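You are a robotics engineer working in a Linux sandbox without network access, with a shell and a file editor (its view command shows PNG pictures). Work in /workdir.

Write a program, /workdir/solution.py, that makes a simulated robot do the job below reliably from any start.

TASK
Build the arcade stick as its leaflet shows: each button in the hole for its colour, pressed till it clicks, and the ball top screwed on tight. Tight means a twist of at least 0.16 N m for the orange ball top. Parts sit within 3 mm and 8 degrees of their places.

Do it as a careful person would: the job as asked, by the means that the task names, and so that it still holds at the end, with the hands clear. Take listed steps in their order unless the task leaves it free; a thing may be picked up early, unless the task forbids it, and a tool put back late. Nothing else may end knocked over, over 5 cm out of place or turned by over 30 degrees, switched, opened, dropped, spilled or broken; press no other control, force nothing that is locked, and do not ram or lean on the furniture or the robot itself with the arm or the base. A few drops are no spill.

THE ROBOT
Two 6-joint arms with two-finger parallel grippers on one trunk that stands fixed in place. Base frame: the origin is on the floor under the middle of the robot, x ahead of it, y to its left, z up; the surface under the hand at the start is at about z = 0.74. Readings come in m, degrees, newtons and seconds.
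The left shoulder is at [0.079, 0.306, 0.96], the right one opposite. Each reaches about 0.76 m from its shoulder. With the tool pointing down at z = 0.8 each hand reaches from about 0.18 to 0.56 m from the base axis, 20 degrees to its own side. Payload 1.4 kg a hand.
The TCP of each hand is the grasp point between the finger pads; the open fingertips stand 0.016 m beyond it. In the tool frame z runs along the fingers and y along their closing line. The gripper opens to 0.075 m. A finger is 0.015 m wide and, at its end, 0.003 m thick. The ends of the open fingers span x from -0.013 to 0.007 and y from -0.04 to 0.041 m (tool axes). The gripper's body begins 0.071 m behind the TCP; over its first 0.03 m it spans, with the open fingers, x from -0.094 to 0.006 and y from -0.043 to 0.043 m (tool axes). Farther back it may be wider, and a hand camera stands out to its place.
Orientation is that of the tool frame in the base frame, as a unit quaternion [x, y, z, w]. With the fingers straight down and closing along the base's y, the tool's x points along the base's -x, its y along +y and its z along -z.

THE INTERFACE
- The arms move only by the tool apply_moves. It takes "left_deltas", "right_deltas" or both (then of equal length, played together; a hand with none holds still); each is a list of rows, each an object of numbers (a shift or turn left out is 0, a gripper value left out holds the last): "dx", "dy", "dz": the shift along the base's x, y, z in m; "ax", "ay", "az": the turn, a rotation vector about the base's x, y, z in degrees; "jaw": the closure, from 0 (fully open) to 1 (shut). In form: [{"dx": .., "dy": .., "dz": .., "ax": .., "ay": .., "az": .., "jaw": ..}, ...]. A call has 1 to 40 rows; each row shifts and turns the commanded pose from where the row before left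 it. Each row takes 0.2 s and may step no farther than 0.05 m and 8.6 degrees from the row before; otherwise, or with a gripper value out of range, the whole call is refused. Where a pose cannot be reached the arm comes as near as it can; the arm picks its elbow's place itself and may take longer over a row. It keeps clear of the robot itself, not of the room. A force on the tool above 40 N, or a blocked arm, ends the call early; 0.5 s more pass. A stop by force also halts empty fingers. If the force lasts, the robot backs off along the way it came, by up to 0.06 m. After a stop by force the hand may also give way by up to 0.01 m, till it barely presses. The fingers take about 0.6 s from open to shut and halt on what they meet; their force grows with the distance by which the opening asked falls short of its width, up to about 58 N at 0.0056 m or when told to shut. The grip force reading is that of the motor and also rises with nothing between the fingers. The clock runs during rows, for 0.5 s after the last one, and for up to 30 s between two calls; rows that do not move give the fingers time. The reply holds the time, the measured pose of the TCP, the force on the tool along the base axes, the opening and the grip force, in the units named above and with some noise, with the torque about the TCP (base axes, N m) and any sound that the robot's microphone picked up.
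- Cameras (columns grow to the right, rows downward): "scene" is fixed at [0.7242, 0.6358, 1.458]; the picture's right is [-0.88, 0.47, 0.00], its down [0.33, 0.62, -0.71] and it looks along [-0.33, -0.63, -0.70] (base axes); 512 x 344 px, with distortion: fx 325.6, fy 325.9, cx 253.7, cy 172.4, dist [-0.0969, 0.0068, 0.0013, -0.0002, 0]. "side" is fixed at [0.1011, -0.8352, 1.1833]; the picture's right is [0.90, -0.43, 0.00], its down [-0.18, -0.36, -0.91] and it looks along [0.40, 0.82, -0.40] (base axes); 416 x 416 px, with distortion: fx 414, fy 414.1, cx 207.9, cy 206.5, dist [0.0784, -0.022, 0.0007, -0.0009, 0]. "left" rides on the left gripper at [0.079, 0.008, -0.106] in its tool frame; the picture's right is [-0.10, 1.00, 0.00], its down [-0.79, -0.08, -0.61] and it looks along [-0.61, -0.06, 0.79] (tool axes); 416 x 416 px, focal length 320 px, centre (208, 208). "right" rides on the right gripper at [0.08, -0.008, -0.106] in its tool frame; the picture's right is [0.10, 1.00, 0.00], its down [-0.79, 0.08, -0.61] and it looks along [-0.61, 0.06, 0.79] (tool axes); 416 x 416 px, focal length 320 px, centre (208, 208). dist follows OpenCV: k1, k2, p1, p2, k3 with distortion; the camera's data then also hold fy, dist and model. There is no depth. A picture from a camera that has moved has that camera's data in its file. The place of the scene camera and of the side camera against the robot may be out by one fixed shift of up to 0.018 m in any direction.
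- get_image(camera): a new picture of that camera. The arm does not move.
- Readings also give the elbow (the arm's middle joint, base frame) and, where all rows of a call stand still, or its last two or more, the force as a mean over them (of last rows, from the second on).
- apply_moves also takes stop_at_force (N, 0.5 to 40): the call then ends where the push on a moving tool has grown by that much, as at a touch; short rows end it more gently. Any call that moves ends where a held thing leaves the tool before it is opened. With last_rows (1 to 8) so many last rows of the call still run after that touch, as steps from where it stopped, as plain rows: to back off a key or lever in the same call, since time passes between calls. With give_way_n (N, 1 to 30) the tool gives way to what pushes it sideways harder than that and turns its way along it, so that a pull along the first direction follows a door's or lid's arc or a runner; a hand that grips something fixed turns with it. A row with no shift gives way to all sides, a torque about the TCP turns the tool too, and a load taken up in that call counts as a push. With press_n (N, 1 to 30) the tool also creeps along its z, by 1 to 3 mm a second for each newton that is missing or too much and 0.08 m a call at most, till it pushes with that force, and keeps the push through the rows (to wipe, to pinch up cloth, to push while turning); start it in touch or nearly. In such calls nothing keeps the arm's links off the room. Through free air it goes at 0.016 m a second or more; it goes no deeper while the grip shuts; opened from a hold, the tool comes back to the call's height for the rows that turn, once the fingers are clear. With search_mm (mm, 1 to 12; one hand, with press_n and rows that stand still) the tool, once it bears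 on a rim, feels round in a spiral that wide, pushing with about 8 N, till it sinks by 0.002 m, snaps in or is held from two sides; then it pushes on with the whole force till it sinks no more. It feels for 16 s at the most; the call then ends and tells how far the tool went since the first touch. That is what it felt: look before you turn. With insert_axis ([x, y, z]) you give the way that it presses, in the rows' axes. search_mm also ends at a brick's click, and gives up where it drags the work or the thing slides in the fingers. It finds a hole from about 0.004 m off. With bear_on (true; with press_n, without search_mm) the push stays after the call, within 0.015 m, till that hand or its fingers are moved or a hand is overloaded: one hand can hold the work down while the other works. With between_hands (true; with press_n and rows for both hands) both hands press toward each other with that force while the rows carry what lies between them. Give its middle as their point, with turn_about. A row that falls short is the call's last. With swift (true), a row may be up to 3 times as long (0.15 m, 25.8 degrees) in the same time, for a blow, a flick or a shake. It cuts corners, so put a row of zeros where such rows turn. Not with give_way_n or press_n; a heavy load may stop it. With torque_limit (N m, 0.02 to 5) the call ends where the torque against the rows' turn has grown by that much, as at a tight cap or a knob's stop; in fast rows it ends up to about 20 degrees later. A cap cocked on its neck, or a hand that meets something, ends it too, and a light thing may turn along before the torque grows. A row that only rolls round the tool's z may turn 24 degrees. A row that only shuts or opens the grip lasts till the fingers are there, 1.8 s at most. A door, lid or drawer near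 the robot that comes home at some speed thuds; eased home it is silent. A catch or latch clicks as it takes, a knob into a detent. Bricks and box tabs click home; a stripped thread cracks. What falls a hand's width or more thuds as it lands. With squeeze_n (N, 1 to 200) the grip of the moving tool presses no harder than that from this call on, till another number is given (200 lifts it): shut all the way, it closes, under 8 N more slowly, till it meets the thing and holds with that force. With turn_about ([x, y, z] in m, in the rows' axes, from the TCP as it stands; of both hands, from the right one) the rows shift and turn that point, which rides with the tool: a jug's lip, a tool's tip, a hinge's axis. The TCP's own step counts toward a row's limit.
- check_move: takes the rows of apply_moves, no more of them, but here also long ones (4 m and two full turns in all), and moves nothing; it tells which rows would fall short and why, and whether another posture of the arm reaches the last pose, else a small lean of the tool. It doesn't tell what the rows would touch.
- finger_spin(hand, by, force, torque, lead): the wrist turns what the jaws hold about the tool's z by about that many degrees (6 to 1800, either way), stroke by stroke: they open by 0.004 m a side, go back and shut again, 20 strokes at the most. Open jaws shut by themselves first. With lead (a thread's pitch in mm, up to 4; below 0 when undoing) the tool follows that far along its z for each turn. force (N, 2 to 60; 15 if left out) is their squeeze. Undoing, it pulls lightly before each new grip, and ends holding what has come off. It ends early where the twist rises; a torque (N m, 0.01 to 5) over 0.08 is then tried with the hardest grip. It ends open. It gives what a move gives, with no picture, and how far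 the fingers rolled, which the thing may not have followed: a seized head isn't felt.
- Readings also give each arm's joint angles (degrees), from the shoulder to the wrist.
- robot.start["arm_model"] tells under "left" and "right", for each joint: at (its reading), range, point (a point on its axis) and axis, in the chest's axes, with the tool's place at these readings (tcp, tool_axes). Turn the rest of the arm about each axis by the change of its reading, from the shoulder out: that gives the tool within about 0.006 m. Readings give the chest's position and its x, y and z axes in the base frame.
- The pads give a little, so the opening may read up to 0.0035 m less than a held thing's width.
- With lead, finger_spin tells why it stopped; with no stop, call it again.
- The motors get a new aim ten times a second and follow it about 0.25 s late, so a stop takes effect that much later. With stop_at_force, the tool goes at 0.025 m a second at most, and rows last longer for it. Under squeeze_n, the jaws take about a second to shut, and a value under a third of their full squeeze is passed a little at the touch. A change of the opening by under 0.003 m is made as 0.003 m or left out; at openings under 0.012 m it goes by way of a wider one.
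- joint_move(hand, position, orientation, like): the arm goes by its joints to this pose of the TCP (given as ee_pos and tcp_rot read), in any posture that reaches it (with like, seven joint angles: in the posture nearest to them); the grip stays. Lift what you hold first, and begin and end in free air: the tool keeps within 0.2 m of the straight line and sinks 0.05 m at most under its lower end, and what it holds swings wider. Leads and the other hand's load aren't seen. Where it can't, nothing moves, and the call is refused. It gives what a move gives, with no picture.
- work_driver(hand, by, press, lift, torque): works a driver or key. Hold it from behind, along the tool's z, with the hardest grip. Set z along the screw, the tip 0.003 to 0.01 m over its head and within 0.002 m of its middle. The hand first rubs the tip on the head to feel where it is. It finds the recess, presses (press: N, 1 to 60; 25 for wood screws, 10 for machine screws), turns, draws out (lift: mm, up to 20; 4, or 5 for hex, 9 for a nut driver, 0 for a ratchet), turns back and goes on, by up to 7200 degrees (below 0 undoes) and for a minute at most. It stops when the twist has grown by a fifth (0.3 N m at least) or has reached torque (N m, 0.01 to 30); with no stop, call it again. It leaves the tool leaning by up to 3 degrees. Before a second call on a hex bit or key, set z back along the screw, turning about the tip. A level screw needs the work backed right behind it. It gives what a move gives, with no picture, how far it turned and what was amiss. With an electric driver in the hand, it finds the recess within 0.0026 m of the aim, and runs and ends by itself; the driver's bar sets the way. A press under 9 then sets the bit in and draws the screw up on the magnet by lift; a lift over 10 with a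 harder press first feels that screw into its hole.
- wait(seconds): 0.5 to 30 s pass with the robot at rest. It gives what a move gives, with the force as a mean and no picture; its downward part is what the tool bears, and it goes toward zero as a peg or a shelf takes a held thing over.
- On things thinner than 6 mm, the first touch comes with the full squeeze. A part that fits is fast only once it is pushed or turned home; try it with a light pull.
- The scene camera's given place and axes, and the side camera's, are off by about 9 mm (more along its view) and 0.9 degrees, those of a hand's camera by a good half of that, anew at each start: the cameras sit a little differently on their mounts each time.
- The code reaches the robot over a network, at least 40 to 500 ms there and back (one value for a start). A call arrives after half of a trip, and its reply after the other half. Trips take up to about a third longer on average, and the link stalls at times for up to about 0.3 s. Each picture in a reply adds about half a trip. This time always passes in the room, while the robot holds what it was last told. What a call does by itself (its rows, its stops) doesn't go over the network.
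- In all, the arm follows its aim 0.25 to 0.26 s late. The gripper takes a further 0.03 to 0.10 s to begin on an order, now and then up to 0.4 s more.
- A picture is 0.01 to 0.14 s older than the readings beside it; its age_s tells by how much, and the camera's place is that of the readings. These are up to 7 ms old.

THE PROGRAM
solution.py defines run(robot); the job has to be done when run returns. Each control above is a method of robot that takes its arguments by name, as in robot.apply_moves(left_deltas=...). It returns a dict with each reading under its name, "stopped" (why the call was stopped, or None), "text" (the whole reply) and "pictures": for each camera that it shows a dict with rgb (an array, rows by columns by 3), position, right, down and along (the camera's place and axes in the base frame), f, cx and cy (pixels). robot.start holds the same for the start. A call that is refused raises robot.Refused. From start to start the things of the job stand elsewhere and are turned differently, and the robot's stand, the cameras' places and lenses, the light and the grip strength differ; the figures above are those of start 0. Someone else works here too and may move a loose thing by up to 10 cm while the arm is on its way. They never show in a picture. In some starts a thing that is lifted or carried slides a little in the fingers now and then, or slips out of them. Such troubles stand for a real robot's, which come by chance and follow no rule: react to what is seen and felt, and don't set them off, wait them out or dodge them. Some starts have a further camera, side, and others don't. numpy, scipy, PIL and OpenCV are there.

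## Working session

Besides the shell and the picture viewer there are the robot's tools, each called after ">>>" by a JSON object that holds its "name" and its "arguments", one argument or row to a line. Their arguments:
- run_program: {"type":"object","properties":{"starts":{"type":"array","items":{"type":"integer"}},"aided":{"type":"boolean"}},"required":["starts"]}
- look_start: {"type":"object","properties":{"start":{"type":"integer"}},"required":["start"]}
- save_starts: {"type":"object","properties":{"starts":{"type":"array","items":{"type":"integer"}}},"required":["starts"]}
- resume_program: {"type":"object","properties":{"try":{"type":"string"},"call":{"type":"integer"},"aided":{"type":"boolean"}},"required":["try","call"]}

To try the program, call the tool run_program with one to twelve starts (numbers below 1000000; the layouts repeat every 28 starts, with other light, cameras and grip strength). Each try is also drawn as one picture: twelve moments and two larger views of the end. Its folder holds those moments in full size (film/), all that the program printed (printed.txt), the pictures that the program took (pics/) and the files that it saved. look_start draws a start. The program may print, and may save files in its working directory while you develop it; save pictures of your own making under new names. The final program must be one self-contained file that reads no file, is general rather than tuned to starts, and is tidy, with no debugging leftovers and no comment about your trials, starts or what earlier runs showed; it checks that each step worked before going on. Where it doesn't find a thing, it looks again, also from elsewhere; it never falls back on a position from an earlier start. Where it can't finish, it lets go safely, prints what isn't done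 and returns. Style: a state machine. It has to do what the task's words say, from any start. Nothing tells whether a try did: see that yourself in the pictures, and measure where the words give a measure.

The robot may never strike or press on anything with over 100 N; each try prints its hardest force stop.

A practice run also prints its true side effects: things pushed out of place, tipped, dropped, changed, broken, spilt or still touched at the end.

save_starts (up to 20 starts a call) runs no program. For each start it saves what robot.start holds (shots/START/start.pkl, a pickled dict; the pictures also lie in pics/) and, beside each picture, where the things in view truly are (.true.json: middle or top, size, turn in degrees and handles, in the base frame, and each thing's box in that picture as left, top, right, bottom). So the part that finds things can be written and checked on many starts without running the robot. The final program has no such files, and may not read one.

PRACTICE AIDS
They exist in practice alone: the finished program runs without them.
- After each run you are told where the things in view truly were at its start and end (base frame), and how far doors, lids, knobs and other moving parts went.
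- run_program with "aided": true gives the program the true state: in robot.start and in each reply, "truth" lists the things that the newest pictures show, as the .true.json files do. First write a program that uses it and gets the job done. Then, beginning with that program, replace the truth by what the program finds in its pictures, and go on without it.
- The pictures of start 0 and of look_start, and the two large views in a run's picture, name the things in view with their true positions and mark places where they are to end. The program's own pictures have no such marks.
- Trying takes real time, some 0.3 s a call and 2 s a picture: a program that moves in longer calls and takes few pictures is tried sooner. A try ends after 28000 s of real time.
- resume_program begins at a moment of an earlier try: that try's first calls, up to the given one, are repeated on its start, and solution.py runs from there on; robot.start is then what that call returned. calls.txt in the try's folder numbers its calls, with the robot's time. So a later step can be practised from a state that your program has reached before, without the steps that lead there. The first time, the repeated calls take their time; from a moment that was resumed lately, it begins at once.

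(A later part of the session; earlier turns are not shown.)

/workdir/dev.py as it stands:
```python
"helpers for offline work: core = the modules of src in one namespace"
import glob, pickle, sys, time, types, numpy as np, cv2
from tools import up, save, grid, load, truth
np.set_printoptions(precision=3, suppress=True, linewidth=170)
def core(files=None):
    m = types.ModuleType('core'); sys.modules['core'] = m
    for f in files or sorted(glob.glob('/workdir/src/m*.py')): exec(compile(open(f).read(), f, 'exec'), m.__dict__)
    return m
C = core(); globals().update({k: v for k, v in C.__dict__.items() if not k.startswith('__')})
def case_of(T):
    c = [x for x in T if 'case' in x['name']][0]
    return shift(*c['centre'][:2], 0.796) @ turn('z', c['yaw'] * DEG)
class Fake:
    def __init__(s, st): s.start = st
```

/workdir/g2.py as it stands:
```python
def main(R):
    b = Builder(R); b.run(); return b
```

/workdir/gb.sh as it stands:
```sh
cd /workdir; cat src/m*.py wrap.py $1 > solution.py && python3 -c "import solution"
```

>>> {"name": "run_program", "arguments": {
  "starts": [309,310,311,312,313,314,315,316,317,318,319,320]
}}

```text
start 309: the program ran to its end; ended at 1447 s after 564 calls; force stops 0; side effects: none; picture: runs/074_start309/film.png
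truly, at the start (base frame, m): grey arcade stick case middle [0.45, -0.03, 0.789], turned -4.0 degrees; black shaft cover middle [0.453, 0.129, 0.755], turned -38.0 degrees; white dust washer middle [0.639, 0.304, 0.755], turned -85.0 degrees; wooden palm rest middle [0.576, 0.457, 0.748], turned -25.0 degrees; red arcade button middle [0.743, -0.131, 0.756], turned 16.0 degrees; yellow arcade button middle [0.292, 0.315, 0.756], turned -137.0 degrees; green arcade button middle [0.699, -0.284, 0.756], turned 48.0 degrees; blue arcade button middle [0.632, -0.176, 0.756], turned -20.0 degrees; green arcade button middle [0.487, 0.255, 0.756], turned -144.0 degrees; blue arcade button middle [0.214, -0.074, 0.756], turned 49.0 degrees; red arcade button middle [0.438, -0.211, 0.756], turned 159.0 degrees; yellow arcade button middle [0.314, 0.138, 0.756], turned -124.0 degrees; small white arcade button middle [0.546, -0.236, 0.756], turned 80.0 degrees; small purple arcade button middle [0.383, 0.118, 0.756], turned 53.0 degrees; orange ball top middle [0.531, 0.155, 0.756], turned -87.0 degrees; black pickup middle [0.48, -0.44, 0.757], turned -90.0 degrees
truly, at the end (base frame, m): grey arcade stick case middle [0.45, -0.03, 0.789], turned -4.0 degrees; black shaft cover middle [0.355, -0.009, 0.811], turned -64.0 degrees; white dust washer middle [0.354, -0.009, 0.797], turned -136.0 degrees; wooden palm rest middle [0.445, -0.104, 0.804], turned -4.0 degrees; red arcade button middle [0.526, -0.043, 0.791], turned 36.0 degrees; yellow arcade button middle [0.566, -0.054, 0.791], turned -117.0 degrees; green arcade button middle [0.443, -0.05, 0.791], turned 81.0 degrees; blue arcade button middle [0.569, -0.012, 0.791], turned -17.0 degrees; green arcade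 button middle [0.529, -0.001, 0.791], turned -172.0 degrees; blue arcade button middle [0.485, -0.04, 0.791], turned -18.0 degrees; red arcade button middle [0.446, -0.008, 0.791], turned -97.0 degrees; yellow arcade button middle [0.488, 0.002, 0.791], turned -140.0 degrees; small white arcade button middle [0.33, 0.055, 0.791], turned 49.0 degrees; small purple arcade button middle [0.395, 0.051, 0.791], turned -32.0 degrees; orange ball top middle [0.356, -0.009, 0.845], turned -117.0 degrees; silver pickup middle [0.48, -0.515, 0.757], turned -90.0 degrees
Fitted: white button.
Fitted: purple button.
Fitted: red button.
Setback: the left arm stopped in row 6 (left hand): the held thing left the tool; the commanded pose is now the measured one.
Fitted: yellow button.
Fitted: green button.
Fitted: blue button.
Fitted: green button.
Fitted: blue button.
Fitted: red button.
Fitted: yellow button.
Fitted: shaft cover.
Fitted: dust washer.
Fitted: ball top.
Fitted: palm rest.
The arcade stick is built.

start 310: the program ran to its end; ended at 1396 s after 592 calls; force stops 0; side effects: none; picture: runs/074_start310/film.png
truly, at the start (base frame, m): grey arcade stick case middle [0.465, 0.02, 0.789], turned -90.0 degrees; black shaft cover middle [0.665, 0.272, 0.755], turned 22.0 degrees; white dust washer middle [0.514, 0.26, 0.755], turned -88.0 degrees; wooden palm rest middle [0.483, 0.377, 0.748], turned 2.0 degrees; red arcade button middle [0.335, -0.277, 0.756], turned 42.0 degrees; yellow arcade button middle [0.368, 0.486, 0.756], turned -35.0 degrees; green arcade button middle [0.396, -0.327, 0.756], turned 10.0 degrees; blue arcade button middle [0.515, -0.33, 0.756], turned 41.0 degrees; green arcade button middle [0.331, 0.221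, 0.756], turned -71.0 degrees; blue arcade button middle [0.581, -0.225, 0.756], turned -51.0 degrees; red arcade button middle [0.525, -0.212, 0.756], turned 92.0 degrees; yellow arcade button middle [0.316, 0.35, 0.756], turned 179.0 degrees; small white arcade button middle [0.285, -0.033, 0.756], turned 20.0 degrees; small purple arcade button middle [0.319, 0.04, 0.756], turned 37.0 degrees; orange ball top middle [0.619, -0.097, 0.756], turned 27.0 degrees; lever parts board middle [0.486, 0.259, 0.747], turned -88.0 degrees
truly, at the end (base frame, m): grey arcade stick case middle [0.465, 0.02, 0.789], turned -90.0 degrees; black shaft cover middle [0.48, 0.115, 0.811], turned -25.0 degrees; white dust washer middle [0.481, 0.115, 0.797], turned -10.0 degrees; wooden palm rest middle [0.391, 0.021, 0.804], turned -90.0 degrees; red arcade button middle [0.457, -0.057, 0.791], turned 88.0 degrees; yellow arcade button middle [0.449, -0.098, 0.791], turned -108.0 degrees; green arcade button middle [0.499, -0.057, 0.791], turned -41.0 degrees; blue arcade button middle [0.457, -0.016, 0.791], turned 14.0 degrees; green arcade button middle [0.445, 0.025, 0.791], turned -51.0 degrees; blue arcade button middle [0.491, -0.098, 0.791], turned 123.0 degrees; red arcade button middle [0.487, 0.025, 0.791], turned 118.0 degrees; yellow arcade button middle [0.499, -0.016, 0.791], turned 104.0 degrees; small white arcade button middle [0.542, 0.145, 0.791], turned 161.0 degrees; small purple arcade button middle [0.542, 0.08, 0.791], turned -122.0 degrees; orange ball top middle [0.48, 0.115, 0.845], turned 88.0 degrees; silver pickup middle [0.43, -0.515, 0.757], turned -90.0 degrees
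Fitted: white button.
Fitted: purple button.
Fitted: red button.
Fitted: yellow button.
Fitted: green button.
Fitted: blue button.
Fitted: green button.
Fitted: blue button.
Fitted: red button.
Fitted: yellow button.
Setback: the hand does not get at the shaft cover.
Fitted: shaft cover.
Fitted: dust washer.
Fitted: ball top.
Fitted: palm rest.
The arcade stick is built.

start 311: the program ran to its end; ended at 1381 s after 560 calls; force stops 0; side effects: none; picture: runs/074_start311/film.png
truly, at the start (base frame, m): grey arcade stick case middle [0.465, -0.111, 0.789], turned -87.0 degrees; black shaft cover middle [0.392, 0.258, 0.755], turned -46.0 degrees; white dust washer middle [0.58, 0.165, 0.755], turned -91.0 degrees; wooden palm rest middle [0.424, 0.346, 0.748], turned 157.0 degrees; red arcade button middle [0.562, -0.352, 0.756], turned -134.0 degrees; yellow arcade button middle [0.309, -0.05, 0.756], turned -178.0 degrees; green arcade button middle [0.383, -0.392, 0.756], turned 171.0 degrees; blue arcade button middle [0.248, -0.11, 0.756], turned 20.0 degrees; green arcade button middle [0.682, 0.251, 0.756], turned 10.0 degrees; blue arcade button middle [0.304, -0.175, 0.756], turned -168.0 degrees; red arcade button middle [0.426, -0.317, 0.756], turned 73.0 degrees; yellow arcade button middle [0.661, 0.105, 0.756], turned 85.0 degrees; small white arcade button middle [0.623, -0.194, 0.756], turned -52.0 degrees; small purple arcade button middle [0.209, 0.091, 0.756], turned -44.0 degrees; orange ball top middle [0.352, 0.128, 0.756], turned -116.0 degrees; black pickup middle [0.43, -0.54, 0.757], turned -90.0 degrees
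truly, at the end (base frame, m): grey arcade stick case middle [0.465, -0.111, 0.789], turned -87.0 degrees; black shaft cover middle [0.474, -0.015, 0.811], turned 32.0 degrees; white dust washer middle [0.474, -0.015, 0.797], turned -129.0 degrees; wooden palm rest middle [0.391, -0.114, 0.804], turned 93.0 degrees; red arcade button middle [0.461, -0.188, 0.791], turned -74.0 degrees; yellow arcade button middle [0.501, -0.145, 0.791], turned 69.0 degrees; green arcade button middle [0.503, -0.186, 0.791], turned -122.0 degrees; blue arcade button middle [0.459, -0.147, 0.791], turned -51.0 degrees; green arcade button middle [0.445, -0.107, 0.791], turned -32.0 degrees; blue arcade button middle [0.497, -0.227, 0.791], turned 145.0 degrees; red arcade button middle [0.487, -0.104, 0.791], turned 55.0 degrees; yellow arcade button middle [0.455, -0.229, 0.791], turned 9.0 degrees; small white arcade button middle [0.535, 0.018, 0.791], turned -27.0 degrees; small purple arcade button middle [0.539, -0.046, 0.791], turned -159.0 degrees; orange ball top middle [0.475, -0.015, 0.845], turned -135.0 degrees; black pickup middle [0.43, -0.54, 0.757], turned -90.0 degrees
Fitted: white button.
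Fitted: purple button.
Fitted: red button.
Fitted: yellow button.
Fitted: green button.
Fitted: blue button.
Fitted: green button.
Fitted: blue button.
Fitted: red button.
Fitted: yellow button.
Fitted: shaft cover.
Fitted: dust washer.
Fitted: ball top.
Fitted: palm rest.
The arcade stick is built.

start 312: the program ran to its end; ended at 1493 s after 554 calls; force stops 0; side effects: none; picture: runs/074_start312/film.png
truly, at the start (base frame, m): grey arcade stick case middle [0.368, -0.118, 0.789], turned 33.0 degrees; black shaft cover middle [0.446, 0.185, 0.755], turned -31.0 degrees; white dust washer middle [0.583, 0.175, 0.755], turned -90.0 degrees; wooden palm rest middle [0.316, 0.346, 0.748], turned 3.0 degrees; red arcade button middle [0.624, -0.3, 0.756], turned 53.0 degrees; yellow arcade button middle [0.649, 0.146, 0.756], turned 172.0 degrees; green arcade button middle [0.521, -0.363, 0.756], turned -68.0 degrees; blue arcade button middle [0.303, -0.376, 0.756], turned 128.0 degrees; green arcade button middle [0.505, 0.318, 0.756], turned -54.0 degrees; blue arcade button middle [0.427, -0.353, 0.756], turned 79.0 degrees; red arcade button middle [0.633, -0.152, 0.756], turned 35.0 degrees; yellow arcade button middle [0.433, 0.121, 0.756], turned -143.0 degrees; small white arcade button middle [0.369, -0.319, 0.756], turned -41.0 degrees; small purple arcade button middle [0.371, 0.085, 0.756], turned 139.0 degrees; orange ball top middle [0.185, 0.117, 0.756], turned 81.0 degrees; black pickup middle [0.43, -0.54, 0.757], turned -90.0 degrees
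truly, at the end (base frame, m): grey arcade stick case middle [0.368, -0.118, 0.789], turned 33.0 degrees; black shaft cover middle [0.279, -0.157, 0.811], turned 40.0 degrees; white dust washer middle [0.279, -0.157, 0.797], turned -154.0 degrees; wooden palm rest middle [0.408, -0.181, 0.804], turned 33.0 degrees; red arcade button middle [0.437, -0.084, 0.791], turned 125.0 degrees; yellow arcade button middle [0.476, -0.068, 0.791], turned 157.0 degrees; green arcade button middle [0.414, -0.048, 0.791], turned -20.0 degrees; blue arcade button middle [0.402, -0.106, 0.791], turned -136.0 degrees; green arcade button middle [0.374, -0.138, 0.791], turned -107.0 degrees; blue arcade button middle [0.453, -0.033, 0.791], turned 127.0 degrees; red arcade button middle [0.352, -0.103, 0.791], turned 59.0 degrees; yellow arcade button middle [0.38, -0.07, 0.791], turned -67.0 degrees; small white arcade button middle [0.221, -0.121, 0.791], turned 16.0 degrees; small purple arcade button middle [0.276, -0.086, 0.791], turned 74.0 degrees; orange ball top middle [0.279, -0.157, 0.845], turned 100.0 degrees; black pickup middle [0.43, -0.54, 0.757], turned -90.0 degrees
Fitted: white button.
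Fitted: purple button.
Fitted: red button.
Fitted: yellow button.
Fitted: green button.
Fitted: blue button.
Fitted: green button.
Fitted: blue button.
Fitted: red button.
Fitted: yellow button.
Fitted: shaft cover.
Fitted: dust washer.
Fitted: ball top.
Fitted: palm rest.
The arcade stick is built.

start 313: the program ran to its end; ended at 1682 s after 663 calls; force stops 0; side effects: kit guard was pushed out of place; picture: runs/074_start313/film.png
truly, at the start (base frame, m): grey arcade stick case middle [0.465, -0.13, 0.789], turned -90.0 degrees; black shaft cover middle [0.417, 0.072, 0.755], turned 178.0 degrees; white dust washer middle [0.567, 0.138, 0.755], turned -95.0 degrees; wooden palm rest middle [0.593, 0.346, 0.748], turned -98.0 degrees; red arcade button middle [0.43, -0.358, 0.756], turned 122.0 degrees; yellow arcade button middle [0.633, -0.161, 0.756], turned 18.0 degrees; green arcade button middle [0.632, -0.223, 0.756], turned -170.0 degrees; blue arcade button middle [0.291, -0.268, 0.756], turned -74.0 degrees; green arcade button middle [0.264, -0.09, 0.756], turned -45.0 degrees; blue arcade button middle [0.522, -0.388, 0.756], turned 48.0 degrees; red arcade button middle [0.506, -0.499, 0.756], turned -110.0 degrees; yellow arcade button middle [0.376, 0.13, 0.756], turned 86.0 degrees; small white arcade button middle [0.447, -0.413, 0.756], turned 8.0 degrees; small purple arcade button middle [0.623, 0.012, 0.756], turned -25.0 degrees; orange ball top middle [0.247, 0.048, 0.756], turned 55.0 degrees; lever parts board middle [0.539, 0.141, 0.747], turned -95.0 degrees
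truly, at the end (base frame, m): grey arcade stick case middle [0.465, -0.13, 0.789], turned -90.0 degrees; white dust washer middle [0.479, -0.034, 0.797], turned -10.0 degrees; wooden palm rest middle [0.391, -0.13, 0.804], turned 90.0 degrees; red arcade button middle [0.487, -0.125, 0.791], turned 167.0 degrees; yellow arcade button middle [0.499, -0.166, 0.791], turned 12.0 degrees; green arcade button middle [0.499, -0.207, 0.791], turned -128.0 degrees; blue arcade button middle [0.457, -0.166, 0.791], turned -121.0 degrees; green arcade button middle [0.445, -0.125, 0.791], turned -66.0 degrees; blue arcade button middle [0.491, -0.248, 0.791], turned 96.0 degrees; red arcade button middle [0.457, -0.207, 0.791], turned 173.0 degrees; yellow arcade button middle [0.449, -0.248, 0.791], turned 51.0 degrees; small white arcade button middle [0.542, -0.005, 0.791], turned 55.0 degrees; small purple arcade button middle [0.542, -0.07, 0.791], turned -37.0 degrees; orange ball top middle [0.48, -0.035, 0.847], turned 108.0 degrees; black pickup middle [0.43, -0.59, 0.757], turned -90.0 degrees; silver pickup middle [0.43, -0.665, 0.757], turned -90.0 degrees
Fitted: white button.
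Fitted: purple button.
Fitted: red button.
Setback: the hand does not get at the yellow button.
Fitted: yellow button.
Fitted: green button.
Fitted: blue button.
Fitted: green button.
Setback: the blue button is not where it was seen.
Fitted: blue button.
Fitted: red button.
Fitted: yellow button.
Fitted: shaft cover.
Setback: the dust washer is not in its seat.
Setback: the hand does not get at the dust washer.
Setback: the hand does not get at the dust washer.
Fitted: dust washer.
Fitted: ball top.
Fitted: palm rest.
The arcade stick is built.

start 314: the program ran to its end; ended at 1543 s after 633 calls; force stops 0; side effects: none; picture: runs/074_start314/film.png
truly, at the start (base frame, m): grey arcade stick case middle [0.454, -0.121, 0.789], turned -91.0 degrees; black shaft cover middle [0.644, 0.018, 0.755], turned 180.0 degrees; white dust washer middle [0.586, 0.187, 0.755], turned -93.0 degrees; wooden palm rest middle [0.304, 0.296, 0.748], turned 19.0 degrees; red arcade button middle [0.249, -0.067, 0.756], turned 76.0 degrees; yellow arcade button middle [0.54, 0.353, 0.756], turned -49.0 degrees; green arcade button middle [0.533, -0.393, 0.756], turned -41.0 degrees; blue arcade button middle [0.416, -0.358, 0.756], turned 90.0 degrees; green arcade button middle [0.341, 0.135, 0.756], turned -162.0 degrees; blue arcade button middle [0.243, -0.403, 0.756], turned 153.0 degrees; red arcade button middle [0.265, -0.311, 0.756], turned 96.0 degrees; yellow arcade button middle [0.354, 0.074, 0.756], turned -28.0 degrees; small white arcade button middle [0.606, -0.259, 0.756], turned 171.0 degrees; small purple arcade button middle [0.44, 0.125, 0.756], turned -180.0 degrees; orange ball top middle [0.643, 0.242, 0.756], turned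 123.0 degrees; black pickup middle [0.43, -0.54, 0.757], turned -90.0 degrees
truly, at the end (base frame, m): grey arcade stick case middle [0.454, -0.121, 0.789], turned -91.0 degrees; black shaft cover middle [0.47, -0.026, 0.811], turned 154.0 degrees; white dust washer middle [0.47, -0.026, 0.797], turned -119.0 degrees; wooden palm rest middle [0.38, -0.119, 0.804], turned -91.0 degrees; red arcade button middle [0.476, -0.117, 0.791], turned 48.0 degrees; yellow arcade button middle [0.436, -0.239, 0.791], turned -138.0 degrees; green arcade button middle [0.487, -0.199, 0.791], turned -42.0 degrees; blue arcade button middle [0.478, -0.24, 0.791], turned 125.0 degrees; green arcade button middle [0.434, -0.116, 0.791], turned 65.0 degrees; blue arcade button middle [0.445, -0.157, 0.791], turned -172.0 degrees; red arcade button middle [0.445, -0.198, 0.791], turned 30.0 degrees; yellow arcade button middle [0.487, -0.158, 0.791], turned -53.0 degrees; small white arcade button middle [0.533, 0.002, 0.791], turned -162.0 degrees; small purple arcade button middle [0.532, -0.063, 0.791], turned 158.0 degrees; orange ball top middle [0.471, -0.027, 0.845], turned 93.0 degrees; black pickup middle [0.43, -0.54, 0.757], turned -90.0 degrees
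Fitted: white button.
Fitted: purple button.
Fitted: red button.
Fitted: yellow button.
Fitted: green button.
Fitted: blue button.
Fitted: green button.
Fitted: blue button.
Fitted: red button.
Fitted: yellow button.
Fitted: shaft cover.
Fitted: dust washer.
Fitted: ball top.
Setback: the left arm stopped in row 6 (left hand): the held thing left the tool; the commanded pose is now the measured one.
Setback: need at least one array to concatenate.
Setback: need at least one array to concatenate.
Fitted: palm rest.
The arcade stick is built.

start 315: the program ran to its end; ended at 1372 s after 578 calls; force stops 0; side effects: none; picture: runs/074_start315/film.png
truly, at the start (base frame, m): grey arcade stick case middle [0.465, -0.03, 0.789], turned -90.0 degrees; black shaft cover middle [0.579, 0.318, 0.747], turned -166.0 degrees; white dust washer middle [0.616, 0.241, 0.755], turned -81.0 degrees; wooden palm rest middle [0.282, 0.257, 0.748], turned -86.0 degrees; red arcade button middle [0.307, -0.122, 0.756], turned 150.0 degrees; yellow arcade button middle [0.295, 0.08, 0.756], turned -13.0 degrees; green arcade button middle [0.572, -0.258, 0.756], turned -62.0 degrees; blue arcade button middle [0.362, -0.346, 0.756], turned -136.0 degrees; green arcade button middle [0.505, 0.358, 0.756], turned -104.0 degrees; blue arcade button middle [0.632, -0.164, 0.756], turned 131.0 degrees; red arcade button middle [0.48, -0.36, 0.756], turned 30.0 degrees; yellow arcade button middle [0.427, 0.403, 0.756], turned -173.0 degrees; small white arcade button middle [0.394, -0.26, 0.756], turned 23.0 degrees; small purple arcade button middle [0.637, -0.092, 0.756], turned -64.0 degrees; orange ball top middle [0.61, -0.008, 0.756], turned -3.0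 degrees; black pickup middle [0.43, -0.49, 0.757], turned -90.0 degrees
truly, at the end (base frame, m): grey arcade stick case middle [0.438, -0.028, 0.789], turned -80.0 degrees; black shaft cover middle [0.436, 0.069, 0.811], turned 100.0 degrees; white dust washer middle [0.436, 0.069, 0.797], turned 78.0 degrees; wooden palm rest middle [0.365, -0.041, 0.804], turned -80.0 degrees; red arcade button middle [0.459, -0.019, 0.791], turned 154.0 degrees; yellow arcade button middle [0.478, -0.057, 0.791], turned 58.0 degrees; green arcade button middle [0.485, -0.097, 0.791], turned -12.0 degrees; blue arcade button middle [0.437, -0.064, 0.791], turned -148.0 degrees; green arcade button middle [0.417, -0.026, 0.791], turned 126.0 degrees; blue arcade button middle [0.485, -0.139, 0.791], turned 155.0 degrees; red arcade button middle [0.444, -0.105, 0.791], turned 4.0 degrees; yellow arcade button middle [0.443, -0.147, 0.791], turned 133.0 degrees; small white arcade button middle [0.492, 0.109, 0.791], turned 63.0 degrees; small purple arcade button middle [0.503, 0.045, 0.791], turned -41.0 degrees; orange ball top middle [0.436, 0.069, 0.845], turned 26.0 degrees; black pickup middle [0.43, -0.49, 0.757], turned -90.0 degrees
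Fitted: white button.
Fitted: purple button.
Fitted: red button.
Fitted: yellow button.
Fitted: green button.
Fitted: blue button.
Fitted: green button.
Fitted: blue button.
Fitted: red button.
Fitted: yellow button.
Fitted: shaft cover.
Fitted: dust washer.
Fitted: ball top.
Fitted: palm rest.
The arcade stick is built.

start 316: the program ran to its end; ended at 1435 s after 537 calls; force stops 0; side effects: none; picture: runs/074_start316/film.png
truly, at the start (base frame, m): grey arcade stick case middle [0.465, -0.08, 0.789], turned -90.0 degrees; black shaft cover middle [0.65, 0.166, 0.755], turned -39.0 degrees; white dust washer middle [0.583, 0.175, 0.755], turned -90.0 degrees; wooden palm rest middle [0.551, 0.367, 0.748], turned 103.0 degrees; red arcade button middle [0.356, -0.381, 0.756], turned 122.0 degrees; yellow arcade button middle [0.248, -0.046, 0.756], turned -74.0 degrees; green arcade button middle [0.431, -0.368, 0.756], turned 29.0 degrees; blue arcade button middle [0.566, -0.296, 0.756], turned 177.0 degrees; green arcade button middle [0.433, 0.115, 0.756], turned -35.0 degrees; blue arcade button middle [0.298, -0.29, 0.756], turned 154.0 degrees; red arcade button middle [0.362, -0.285, 0.756], turned 75.0 degrees; yellow arcade button middle [0.22, 0.034, 0.756], turned -51.0 degrees; small white arcade button middle [0.629, -0.234, 0.756], turned -142.0 degrees; small purple arcade button middle [0.407, 0.261, 0.756], turned 116.0 degrees; orange ball top middle [0.634, -0.154, 0.756], turned -95.0 degrees; black pickup middle [0.43, -0.54, 0.757], turned -90.0 degrees
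truly, at the end (base frame, m): grey arcade stick case middle [0.465, -0.08, 0.789], turned -90.0 degrees; black shaft cover middle [0.48, 0.015, 0.811], turned -60.0 degrees; white dust washer middle [0.481, 0.015, 0.797], turned -123.0 degrees; wooden palm rest middle [0.391, -0.079, 0.804], turned 90.0 degrees; red arcade button middle [0.457, -0.157, 0.791], turned 98.0 degrees; yellow arcade button middle [0.499, -0.116, 0.791], turned -159.0 degrees; green arcade button middle [0.499, -0.157, 0.791], turned 86.0 degrees; blue arcade button middle [0.491, -0.198, 0.791], turned -54.0 degrees; green arcade button middle [0.445, -0.075, 0.791], turned -82.0 degrees; blue arcade button middle [0.457, -0.116, 0.791], turned 127.0 degrees; red arcade button middle [0.487, -0.075, 0.791], turned 36.0 degrees; yellow arcade button middle [0.449, -0.198, 0.791], turned -70.0 degrees; small white arcade button middle [0.542, 0.045, 0.791], turned -116.0 degrees; small purple arcade button middle [0.542, -0.02, 0.791], turned 89.0 degrees; orange ball top middle [0.48, 0.015, 0.845], turned -72.0 degrees; black pickup middle [0.43, -0.54, 0.757], turned -90.0 degrees
Fitted: white button.
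Fitted: purple button.
Fitted: red button.
Fitted: yellow button.
Fitted: green button.
Fitted: blue button.
Fitted: green button.
Fitted: blue button.
Fitted: red button.
Fitted: yellow button.
Fitted: shaft cover.
Fitted: dust washer.
Fitted: ball top.
Fitted: palm rest.
The arcade stick is built.

start 317: the program ran to its end; ended at 2140 s after 823 calls; force stops 0; side effects: none; picture: runs/074_start317/film.png
truly, at the start (base frame, m): grey arcade stick case middle [0.515, -0.08, 0.789], turned -90.0 degrees; black shaft cover middle [0.493, 0.109, 0.755], turned 47.0 degrees; white dust washer middle [0.638, 0.174, 0.755], turned -104.0 degrees; wooden palm rest middle [0.57, 0.357, 0.748], turned 170.0 degrees; red arcade button middle [0.303, -0.357, 0.756], turned -168.0 degrees; yellow arcade button middle [0.363, 0.137, 0.756], turned 125.0 degrees; green arcade button middle [0.772, -0.265, 0.756], turned -127.0 degrees; blue arcade button middle [0.687, -0.207, 0.756], turned 122.0 degrees; green arcade button middle [0.462, 0.164, 0.756], turned 80.0 degrees; blue arcade button middle [0.369, -0.09, 0.756], turned -107.0 degrees; red arcade button middle [0.538, -0.267, 0.756], turned -83.0 degrees; yellow arcade button middle [0.367, 0.01, 0.756], turned -99.0 degrees; small white arcade button middle [0.565, -0.355, 0.756], turned 153.0 degrees; small purple arcade button middle [0.313, -0.116, 0.756], turned 176.0 degrees; orange ball top middle [0.667, -0.013, 0.756], turned -91.0 degrees; black pickup middle [0.48, -0.54, 0.757], turned -90.0 degrees
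truly, at the end (base frame, m): grey arcade stick case middle [0.491, -0.093, 0.789], turned -81.0 degrees; black shaft cover middle [0.491, 0.003, 0.811], turned -137.0 degrees; white dust washer middle [0.49, 0.004, 0.797], turned -126.0 degrees; wooden palm rest middle [0.418, -0.104, 0.804], turned 99.0 degrees; red arcade button middle [0.495, -0.17, 0.791], turned -98.0 degrees; yellow arcade button middle [0.494, -0.212, 0.791], turned 118.0 degrees; green arcade button middle [0.537, -0.164, 0.791], turned -86.0 degrees; blue arcade button middle [0.535, -0.206, 0.791], turned 139.0 degrees; green arcade button middle [0.471, -0.091, 0.791], turned 68.0 degrees; blue arcade button middle [0.489, -0.13, 0.791], turned 23.0 degrees; red arcade button middle [0.512, -0.085, 0.791], turned 141.0 degrees; yellow arcade button middle [0.53, -0.123, 0.791], turned -57.0 degrees; small white arcade button middle [0.548, 0.042, 0.791], turned -158.0 degrees; small purple arcade button middle [0.558, -0.022, 0.791], turned 162.0 degrees; orange ball top middle [0.491, 0.003, 0.845], turned 174.0 degrees; black pickup middle [0.48, -0.54, 0.757], turned -90.0 degrees
Fitted: white button.
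Fitted: purple button.
Fitted: red button.
Fitted: yellow button.
Fitted: green button.
Fitted: blue button.
Fitted: green button.
Setback: the right arm stopped in row 6 (right hand): the held thing left the tool; the commanded pose is now the measured one.
Setback: the fingers have missed the blue button.
Setback: the fingers have missed the blue button.
Fitted: blue button.
Fitted: red button.
Fitted: yellow button.
Fitted: shaft cover.
Fitted: dust washer.
Fitted: ball top.
Fitted: palm rest.
The arcade stick is built.

start 318: the program ran to its end; ended at 1319 s after 573 calls; force stops 0; side effects: none; picture: runs/074_start318/film.png
truly, at the start (base frame, m): grey arcade stick case middle [0.37, -0.136, 0.789], turned 3.0 degrees; black shaft cover middle [0.562, 0.023, 0.755], turned -62.0 degrees; white dust washer middle [0.538, 0.179, 0.755], turned -93.0 degrees; wooden palm rest middle [0.59, 0.338, 0.748], turned 177.0 degrees; red arcade button middle [0.57, -0.33, 0.756], turned -150.0 degrees; yellow arcade button middle [0.568, -0.041, 0.756], turned 61.0 degrees; green arcade button middle [0.494, -0.29, 0.756], turned 86.0 degrees; blue arcade button middle [0.399, -0.358, 0.756], turned 62.0 degrees; green arcade button middle [0.381, 0.21, 0.756], turned 18.0 degrees; blue arcade button middle [0.367, -0.44, 0.756], turned -42.0 degrees; red arcade button middle [0.619, -0.162, 0.756], turned 104.0 degrees; yellow arcade button middle [0.636, -0.051, 0.756], turned 51.0 degrees; small white arcade button middle [0.343, -0.306, 0.756], turned 105.0 degrees; small purple arcade button middle [0.498, 0.036, 0.756], turned 150.0 degrees; orange ball top middle [0.409, 0.014, 0.756], turned -179.0 degrees; lever parts board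 middle [0.51, 0.18, 0.747], turned -93.0 degrees
truly, at the end (base frame, m): grey arcade stick case middle [0.37, -0.136, 0.789], turned 3.0 degrees; black shaft cover middle [0.274, -0.127, 0.811], turned -100.0 degrees; white dust washer middle [0.274, -0.127, 0.797], turned 12.0 degrees; wooden palm rest middle [0.374, -0.21, 0.804], turned -176.0 degrees; red arcade button middle [0.447, -0.139, 0.791], turned -95.0 degrees; yellow arcade button middle [0.404, -0.1, 0.791], turned 65.0 degrees; green arcade button middle [0.445, -0.097, 0.791], turned 108.0 degrees; blue arcade button middle [0.486, -0.103, 0.791], turned 34.0 degrees; green arcade button middle [0.366, -0.156, 0.791], turned -22.0 degrees; blue arcade button middle [0.407, -0.142, 0.791], turned 35.0 degrees; red arcade button middle [0.364, -0.114, 0.791], turned 123.0 degrees; yellow arcade button middle [0.489, -0.145, 0.791], turned 39.0 degrees; small white arcade button middle [0.241, -0.067, 0.791], turned 154.0 degrees; small purple arcade button middle [0.306, -0.063, 0.791], turned 111.0 degrees; orange ball top middle [0.274, -0.127, 0.845], turned 129.0 degrees; black pickup middle [0.48, -0.54, 0.757], turned -90.0 degrees
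Fitted: white button.
Setback: the purple button is not where it was seen.
Fitted: purple button.
Fitted: red button.
Fitted: yellow button.
Fitted: green button.
Fitted: blue button.
Fitted: green button.
Fitted: blue button.
Fitted: red button.
Fitted: yellow button.
Fitted: shaft cover.
Fitted: dust washer.
Fitted: ball top.
Fitted: palm rest.
The arcade stick is built.

start 319: the program ran to its end; ended at 1217 s after 550 calls; force stops 0; side effects: none; picture: runs/074_start319/film.png
truly, at the start (base frame, m): grey arcade stick case middle [0.482, -0.118, 0.789], turned -175.0 degrees; black shaft cover middle [0.397, 0.103, 0.755], turned -126.0 degrees; white dust washer middle [0.599, 0.181, 0.755], turned -81.0 degrees; wooden palm rest middle [0.355, 0.339, 0.748], turned -176.0 degrees; red arcade button middle [0.479, -0.337, 0.756], turned 56.0 degrees; yellow arcade button middle [0.446, 0.053, 0.756], turned -165.0 degrees; green arcade button middle [0.504, -0.27, 0.756], turned 43.0 degrees; blue arcade button middle [0.313, -0.309, 0.756], turned -179.0 degrees; green arcade button middle [0.552, 0.042, 0.756], turned 83.0 degrees; blue arcade button middle [0.383, -0.303, 0.756], turned -16.0 degrees; red arcade button middle [0.619, -0.308, 0.756], turned -18.0 degrees; yellow arcade button middle [0.393, 0.174, 0.756], turned -47.0 degrees; small white arcade button middle [0.284, -0.391, 0.756], turned -167.0 degrees; small purple arcade button middle [0.297, 0.074, 0.756], turned -111.0 degrees; orange ball top middle [0.359, 0.056, 0.756], turned 106.0 degrees; black pickup middle [0.43, -0.54, 0.757], turned -90.0 degrees
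truly, at the end (base frame, m): grey arcade stick case middle [0.482, -0.118, 0.789], turned -175.0 degrees; black shaft cover middle [0.578, -0.125, 0.811], turned -145.0 degrees; white dust washer middle [0.577, -0.125, 0.797], turned -64.0 degrees; wooden palm rest middle [0.475, -0.045, 0.804], turned -175.0 degrees; red arcade button middle [0.489, -0.14, 0.791], turned 154.0 degrees; yellow arcade button middle [0.449, -0.155, 0.791], turned 173.0 degrees; green arcade button middle [0.408, -0.159, 0.791], turned 93.0 degrees; blue arcade button middle [0.446, -0.113, 0.791], turned -130.0 degrees; green arcade button middle [0.485, -0.098, 0.791], turned 63.0 degrees; blue arcade button middle [0.367, -0.154, 0.791], turned 13.0 degrees; red arcade button middle [0.405, -0.117, 0.791], turned 26.0 degrees; yellow arcade button middle [0.363, -0.112, 0.791], turned -78.0 degrees; small white arcade button middle [0.613, -0.185, 0.791], turned -88.0 degrees; small purple arcade button middle [0.548, -0.19, 0.791], turned -157.0 degrees; orange ball top middle [0.578, -0.126, 0.845], turned 75.0 degrees; black pickup middle [0.43, -0.54, 0.757], turned -90.0 degrees
Fitted: white button.
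Fitted: purple button.
Fitted: red button.
Fitted: yellow button.
Fitted: green button.
Fitted: blue button.
Fitted: green button.
Fitted: blue button.
Fitted: red button.
Fitted: yellow button.
Fitted: shaft cover.
Fitted: dust washer.
Fitted: ball top.
Fitted: palm rest.
The arcade stick is built.

start 320: the program ran to its end; ended at 1226 s after 514 calls; force stops 0; side effects: none; picture: runs/074_start320/film.png
truly, at the start (base frame, m): grey arcade stick case middle [0.38, 0.005, 0.789], turned -89.0 degrees; black shaft cover middle [0.511, 0.149, 0.755], turned 116.0 degrees; white dust washer middle [0.544, 0.244, 0.755], turned -96.0 degrees; wooden palm rest middle [0.459, 0.375, 0.748], turned 0.0 degrees; red arcade button middle [0.638, 0.029, 0.756], turned 99.0 degrees; yellow arcade button middle [0.302, 0.218, 0.756], turned -150.0 degrees; green arcade button middle [0.516, -0.292, 0.756], turned 139.0 degrees; blue arcade button middle [0.352, -0.215, 0.756], turned -92.0 degrees; green arcade button middle [0.302, 0.284, 0.756], turned 102.0 degrees; blue arcade button middle [0.428, -0.24, 0.756], turned -106.0 degrees; red arcade button middle [0.534, -0.057, 0.756], turned 48.0 degrees; yellow arcade button middle [0.566, 0.099, 0.756], turned -30.0 degrees; small white arcade button middle [0.647, -0.087, 0.756], turned 28.0 degrees; small purple arcade button middle [0.496, 0.469, 0.756], turned 129.0 degrees; orange ball top middle [0.64, 0.088, 0.756], turned 19.0 degrees; lever parts board middle [0.516, 0.247, 0.747], turned -96.0 degrees
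truly, at the end (base frame, m): grey arcade stick case middle [0.379, 0.005, 0.789], turned -89.0 degrees; black shaft cover middle [0.393, 0.1, 0.811], turned 79.0 degrees; white dust washer middle [0.392, 0.1, 0.797], turned -46.0 degrees; wooden palm rest middle [0.305, 0.005, 0.804], turned -89.0 degrees; red arcade button middle [0.373, -0.072, 0.791], turned 72.0 degrees; yellow arcade button middle [0.365, -0.113, 0.791], turned -174.0 degrees; green arcade button middle [0.415, -0.071, 0.791], turned 172.0 degrees; blue arcade button middle [0.407, -0.112, 0.791], turned -72.0 degrees; green arcade button middle [0.359, 0.01, 0.791], turned 63.0 degrees; blue arcade button middle [0.372, -0.031, 0.791], turned -139.0 degrees; red arcade button middle [0.401, 0.011, 0.791], turned 60.0 degrees; yellow arcade button middle [0.414, -0.03, 0.791], turned -51.0 degrees; small white arcade button middle [0.455, 0.131, 0.791], turned 53.0 degrees; small purple arcade button middle [0.456, 0.066, 0.791], turned 49.0 degrees; orange ball top middle [0.393, 0.1, 0.845], turned 7.0 degrees; silver pickup middle [0.43, -0.515, 0.757], turned -90.0 degrees
Fitted: white button.
Fitted: purple button.
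Fitted: red button.
Fitted: yellow button.
Fitted: green button.
Fitted: blue button.
Fitted: green button.
Fitted: blue button.
Fitted: red button.
Fitted: yellow button.
Fitted: shaft cover.
Fitted: dust washer.
Fitted: ball top.
Fitted: palm rest.
The arcade stick is built.
```

View /workdir/runs/074_start313/film.png

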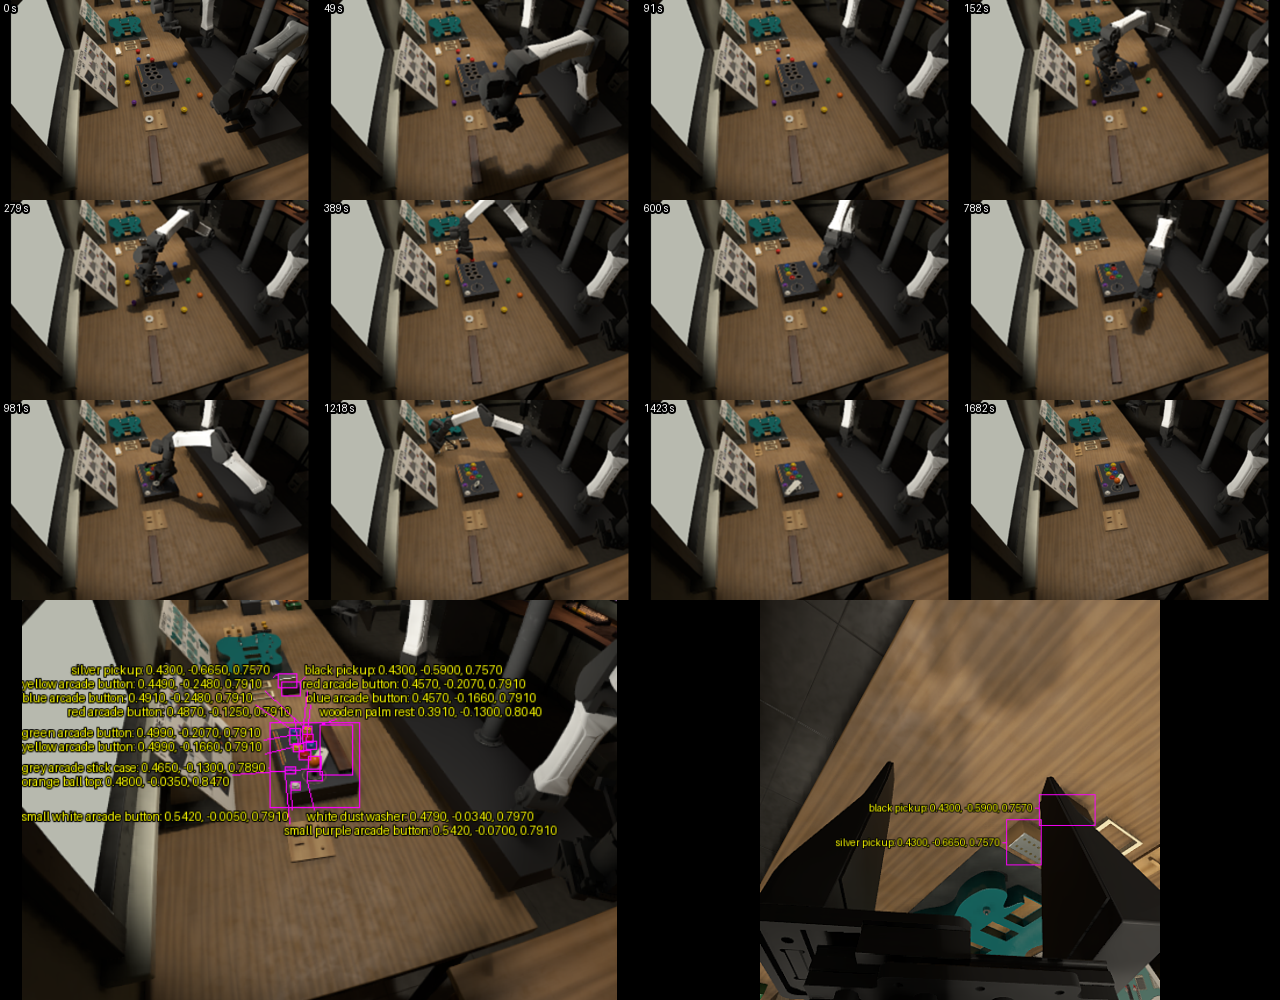

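```bash
cd /workdir; ls runs/074_start313 runs/074_start313/film; ls runs/074_start313/pics | wc -l; head -5 runs/074_start313/calls.txt | cut -c1-250; sed -n 1,47p lg.py
```

```text
runs/074_start313:
calls.txt
film
film.png
pics
printed.txt
solution.py

runs/074_start313/film:
00_0s.png
01_49s.png
02_91s.png
03_152s.png
04_279s.png
05_389s.png
06_600s.png
07_788s.png
08_981s.png
09_1218s.png
10_1423s.png
11_1682s.png
392
1 0.9 s joint_move
2 5.4 s apply_moves
3 6.4 s joint_move
4 12.4 s apply_moves
5 12.6 s get_image
from dev import *
import json
SHARED = STEPS + [BIG_BUTTON, SMALL_BUTTON, COVER, WASHER, BALL, REST, BIG_BUTTON.head, SMALL_BUTTON.head, BOARD]
def rdir(run):
    run=str(run); return sorted(glob.glob('/workdir/runs/%s*'%run if '_' not in run else '/workdir/runs/'+run))[0]
def log(run):
    L=pickle.load(open(rdir(run)+'/log.pkl','rb')); off=int(open(rdir(run)+'/trace.txt').read().split('-')[0].split()[0] or 0)
    return L[:1]+[('none',{},{})]*off+L[1:]
def extra(r): return [l.split('; the commanded')[0] for l in r['text'].split('\n') if not l.startswith(('clock','left_','right_','chest')) and 'joints allow' not in l]
import functools,os
@functools.cache
def picmap(run):
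    F=sorted((f for f in glob.glob(rdir(run)+'/pics/*.png') if not os.path.basename(f).startswith('000')),key=lambda f:int(os.path.basename(f).split('_')[0]))
    N=[int(l.split()[0]) for l in open(rdir(run)+'/calls.txt') if 'get_image' in l]
    return dict(zip(N[::-1],F[::-1]))
def picture(run,i):
    f=picmap(run)[i]; return dict(json.load(open(f[:-3]+'json')),rgb=cv2.imread(f)[...,::-1].copy())
def pics(run,idx,k=1,crop=None,cols=4,name='v/a.png',gamma=0.7):
    ims=[]
    for i in idx:
        im=picture(run,i)['rgb']
        if crop: im=im[crop[1]:crop[3],crop[0]:crop[2]]
        im=(255*(up(im,k)/255.).clip(0,1)**gamma).astype(np.uint8); cv2.putText(im,str(i),(4,16),0,0.6,(255,255,0),2); ims.append(im)
    save(name,grid(ims,cols))
class FakeArm:
    def __init__(s,m): s.m=m
    def mount(s): return s.m
def fits(run,a=0,b=10**6):
    F=[d for d in pickle.load(open(rdir(run)+'/fits.pkl','rb')) if a<=d['i']<=b]; P={}
    for d in F:
        P.setdefault(d['i'],None); P[d['i']]=P[d['i']] or picture(run,d['i'])
        v=View(P[d['i']]); v.pose=d['pose']; v.opening=d['opening']; v.arm=FakeArm(invert(d['tool'])@d['pose'])
        v.hide((carry(d['tool'],p) for p in hand_pieces(v.opening)),1); d['view']=v; d['shape']=SHARED[d['shape']]
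    return F
def draw(v,shape,pose,size=300,txt='',half=None,dots=True):
    P=v.project(carry(pose,shape.hull())).clip(0,415); c=(P.min(0)+P.max(0))/2; half=half or max((P.max(0)-P.min(0)).max()*0.75,12); k=size/2/half
    M=np.array([[k,0,size/2-k*c[0]],[0,k,size/2-k*c[1]]]); im=cv2.warpAffine(v.rgb,M,(size,size),flags=cv2.INTER_CUBIC)
    im=(255*(im/max(np.percentile(im,98),1)).clip(0,1)**0.7).astype(np.uint8)
    if dots:
      for u in seen_edges(v,shape,pose)[1]: cv2.circle(im,tuple(np.rint((M@np.r_[u,1])*8).astype(int)),8,(255,0,255),-1,shift=3)
    im=np.ascontiguousarray(im[::-1,::-1]); cv2.putText(im,txt,(3,14),0,0.45,(0,255,255),1); return im
def showfits(F,size=220,cols=7,name='v/a.png',**k):
    save(name,grid([draw(d['view'],d['shape'],d['seen'],size,'%d %s s%.2f u%.1f'%(d['i'],d['state'][:4],d['score'],d['surprise']),**k) for d in F],cols))
import io
class Up(pickle.Unpickler):
    def persistent_load(s,k): return s.link if k=='link' else getattr(C,k) if isinstance(k,str) else SHARED[k]
def thaw(b,link): u=Up(io.BytesIO(b)); u.link=link; return u.load()
```

```bash
cd /workdir && cp solution.py old/final_074.py && sh gb.sh g2.py
```

```text
(no output)
```

>>> {"name": "run_program", "arguments": {
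  "starts": [313,314],
  "aided": true
}}

```text
start 313: the program ran to its end; ended at 1649 s after 649 calls; force stops 0; side effects: none; picture: runs/075_start313/film.png
truly, at the start (base frame, m): grey arcade stick case middle [0.465, -0.13, 0.789], turned -90.0 degrees; black shaft cover middle [0.417, 0.072, 0.755], turned 178.0 degrees; white dust washer middle [0.567, 0.138, 0.755], turned -95.0 degrees; wooden palm rest middle [0.593, 0.346, 0.748], turned -98.0 degrees; red arcade button middle [0.43, -0.358, 0.756], turned 122.0 degrees; yellow arcade button middle [0.633, -0.161, 0.756], turned 18.0 degrees; green arcade button middle [0.632, -0.223, 0.756], turned -170.0 degrees; blue arcade button middle [0.291, -0.268, 0.756], turned -74.0 degrees; green arcade button middle [0.264, -0.09, 0.756], turned -45.0 degrees; blue arcade button middle [0.522, -0.388, 0.756], turned 48.0 degrees; red arcade button middle [0.506, -0.499, 0.756], turned -110.0 degrees; yellow arcade button middle [0.376, 0.13, 0.756], turned 86.0 degrees; small white arcade button middle [0.447, -0.413, 0.756], turned 8.0 degrees; small purple arcade button middle [0.623, 0.012, 0.756], turned -25.0 degrees; orange ball top middle [0.247, 0.048, 0.756], turned 55.0 degrees; lever parts board middle [0.539, 0.141, 0.747], turned -95.0 degrees
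truly, at the end (base frame, m): grey arcade stick case middle [0.465, -0.13, 0.789], turned -90.0 degrees; black shaft cover middle [0.48, -0.035, 0.811], turned 169.0 degrees; white dust washer middle [0.479, -0.034, 0.797], turned -72.0 degrees; wooden palm rest middle [0.391, -0.13, 0.804], turned 90.0 degrees; red arcade button middle [0.487, -0.125, 0.791], turned 156.0 degrees; yellow arcade button middle [0.499, -0.166, 0.791], turned 60.0 degrees; green arcade button middle [0.499, -0.207, 0.791], turned -131.0 degrees; blue arcade button middle [0.457, -0.166, 0.791], turned -110.0 degrees; green arcade button middle [0.445, -0.125, 0.791], turned -109.0 degrees; blue arcade button middle [0.491, -0.248, 0.791], turned 96.0 degrees; red arcade button middle [0.457, -0.207, 0.791], turned -100.0 degrees; yellow arcade button middle [0.449, -0.248, 0.791], turned 68.0 degrees; small white arcade button middle [0.542, -0.005, 0.791], turned 56.0 degrees; small purple arcade button middle [0.542, -0.07, 0.791], turned 21.0 degrees; orange ball top middle [0.48, -0.035, 0.845], turned 128.0 degrees; black pickup middle [0.43, -0.59, 0.757], turned -90.0 degrees
Setback: the green button is not where it was seen.
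Setback: the dust washer does not go in.
Setback: the dust washer does not go in.
The arcade stick is built.
calls 647 clock 1648 real 682 MB [194] setbacks {6: 1, 11: 2} off: []; worst of the rest 1.4 [[132.0], [128.0]]

start 314: the program ran to its end; ended at 1420 s after 602 calls; force stops 0; side effects: none; picture: runs/075_start314/film.png
truly, at the start (base frame, m): grey arcade stick case middle [0.454, -0.121, 0.789], turned -91.0 degrees; black shaft cover middle [0.644, 0.018, 0.755], turned 180.0 degrees; white dust washer middle [0.586, 0.187, 0.755], turned -93.0 degrees; wooden palm rest middle [0.304, 0.296, 0.748], turned 19.0 degrees; red arcade button middle [0.249, -0.067, 0.756], turned 76.0 degrees; yellow arcade button middle [0.54, 0.353, 0.756], turned -49.0 degrees; green arcade button middle [0.533, -0.393, 0.756], turned -41.0 degrees; blue arcade button middle [0.416, -0.358, 0.756], turned 90.0 degrees; green arcade button middle [0.341, 0.135, 0.756], turned -162.0 degrees; blue arcade button middle [0.243, -0.403, 0.756], turned 153.0 degrees; red arcade button middle [0.265, -0.311, 0.756], turned 96.0 degrees; yellow arcade button middle [0.354, 0.074, 0.756], turned -28.0 degrees; small white arcade button middle [0.606, -0.259, 0.756], turned 171.0 degrees; small purple arcade button middle [0.44, 0.125, 0.756], turned -180.0 degrees; orange ball top middle [0.643, 0.242, 0.756], turned 123.0 degrees; black pickup middle [0.43, -0.54, 0.757], turned -90.0 degrees
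truly, at the end (base frame, m): grey arcade stick case middle [0.454, -0.121, 0.789], turned -91.0 degrees; black shaft cover middle [0.47, -0.027, 0.811], turned 157.0 degrees; white dust washer middle [0.47, -0.027, 0.797], turned -119.0 degrees; wooden palm rest middle [0.38, -0.12, 0.804], turned 89.0 degrees; red arcade button middle [0.476, -0.117, 0.791], turned 50.0 degrees; yellow arcade button middle [0.436, -0.239, 0.791], turned -135.0 degrees; green arcade button middle [0.487, -0.199, 0.791], turned -42.0 degrees; blue arcade button middle [0.478, -0.24, 0.791], turned 131.0 degrees; green arcade button middle [0.434, -0.116, 0.791], turned 65.0 degrees; blue arcade button middle [0.445, -0.157, 0.791], turned -172.0 degrees; red arcade button middle [0.445, -0.198, 0.791], turned 113.0 degrees; yellow arcade button middle [0.487, -0.158, 0.791], turned -50.0 degrees; small white arcade button middle [0.533, 0.002, 0.791], turned -152.0 degrees; small purple arcade button middle [0.532, -0.063, 0.791], turned 158.0 degrees; orange ball top middle [0.471, -0.027, 0.845], turned 93.0 degrees; black pickup middle [0.43, -0.54, 0.757], turned -90.0 degrees
Setback: the white button is not where it was seen.
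Setback: need at least one array to concatenate.
Setback: need at least one array to concatenate.
The arcade stick is built.
calls 600 clock 1419 real 577 MB [194] setbacks {0: 1, 13: 2} off: []; worst of the rest 1.1 [[92.0], [93.0]]
```

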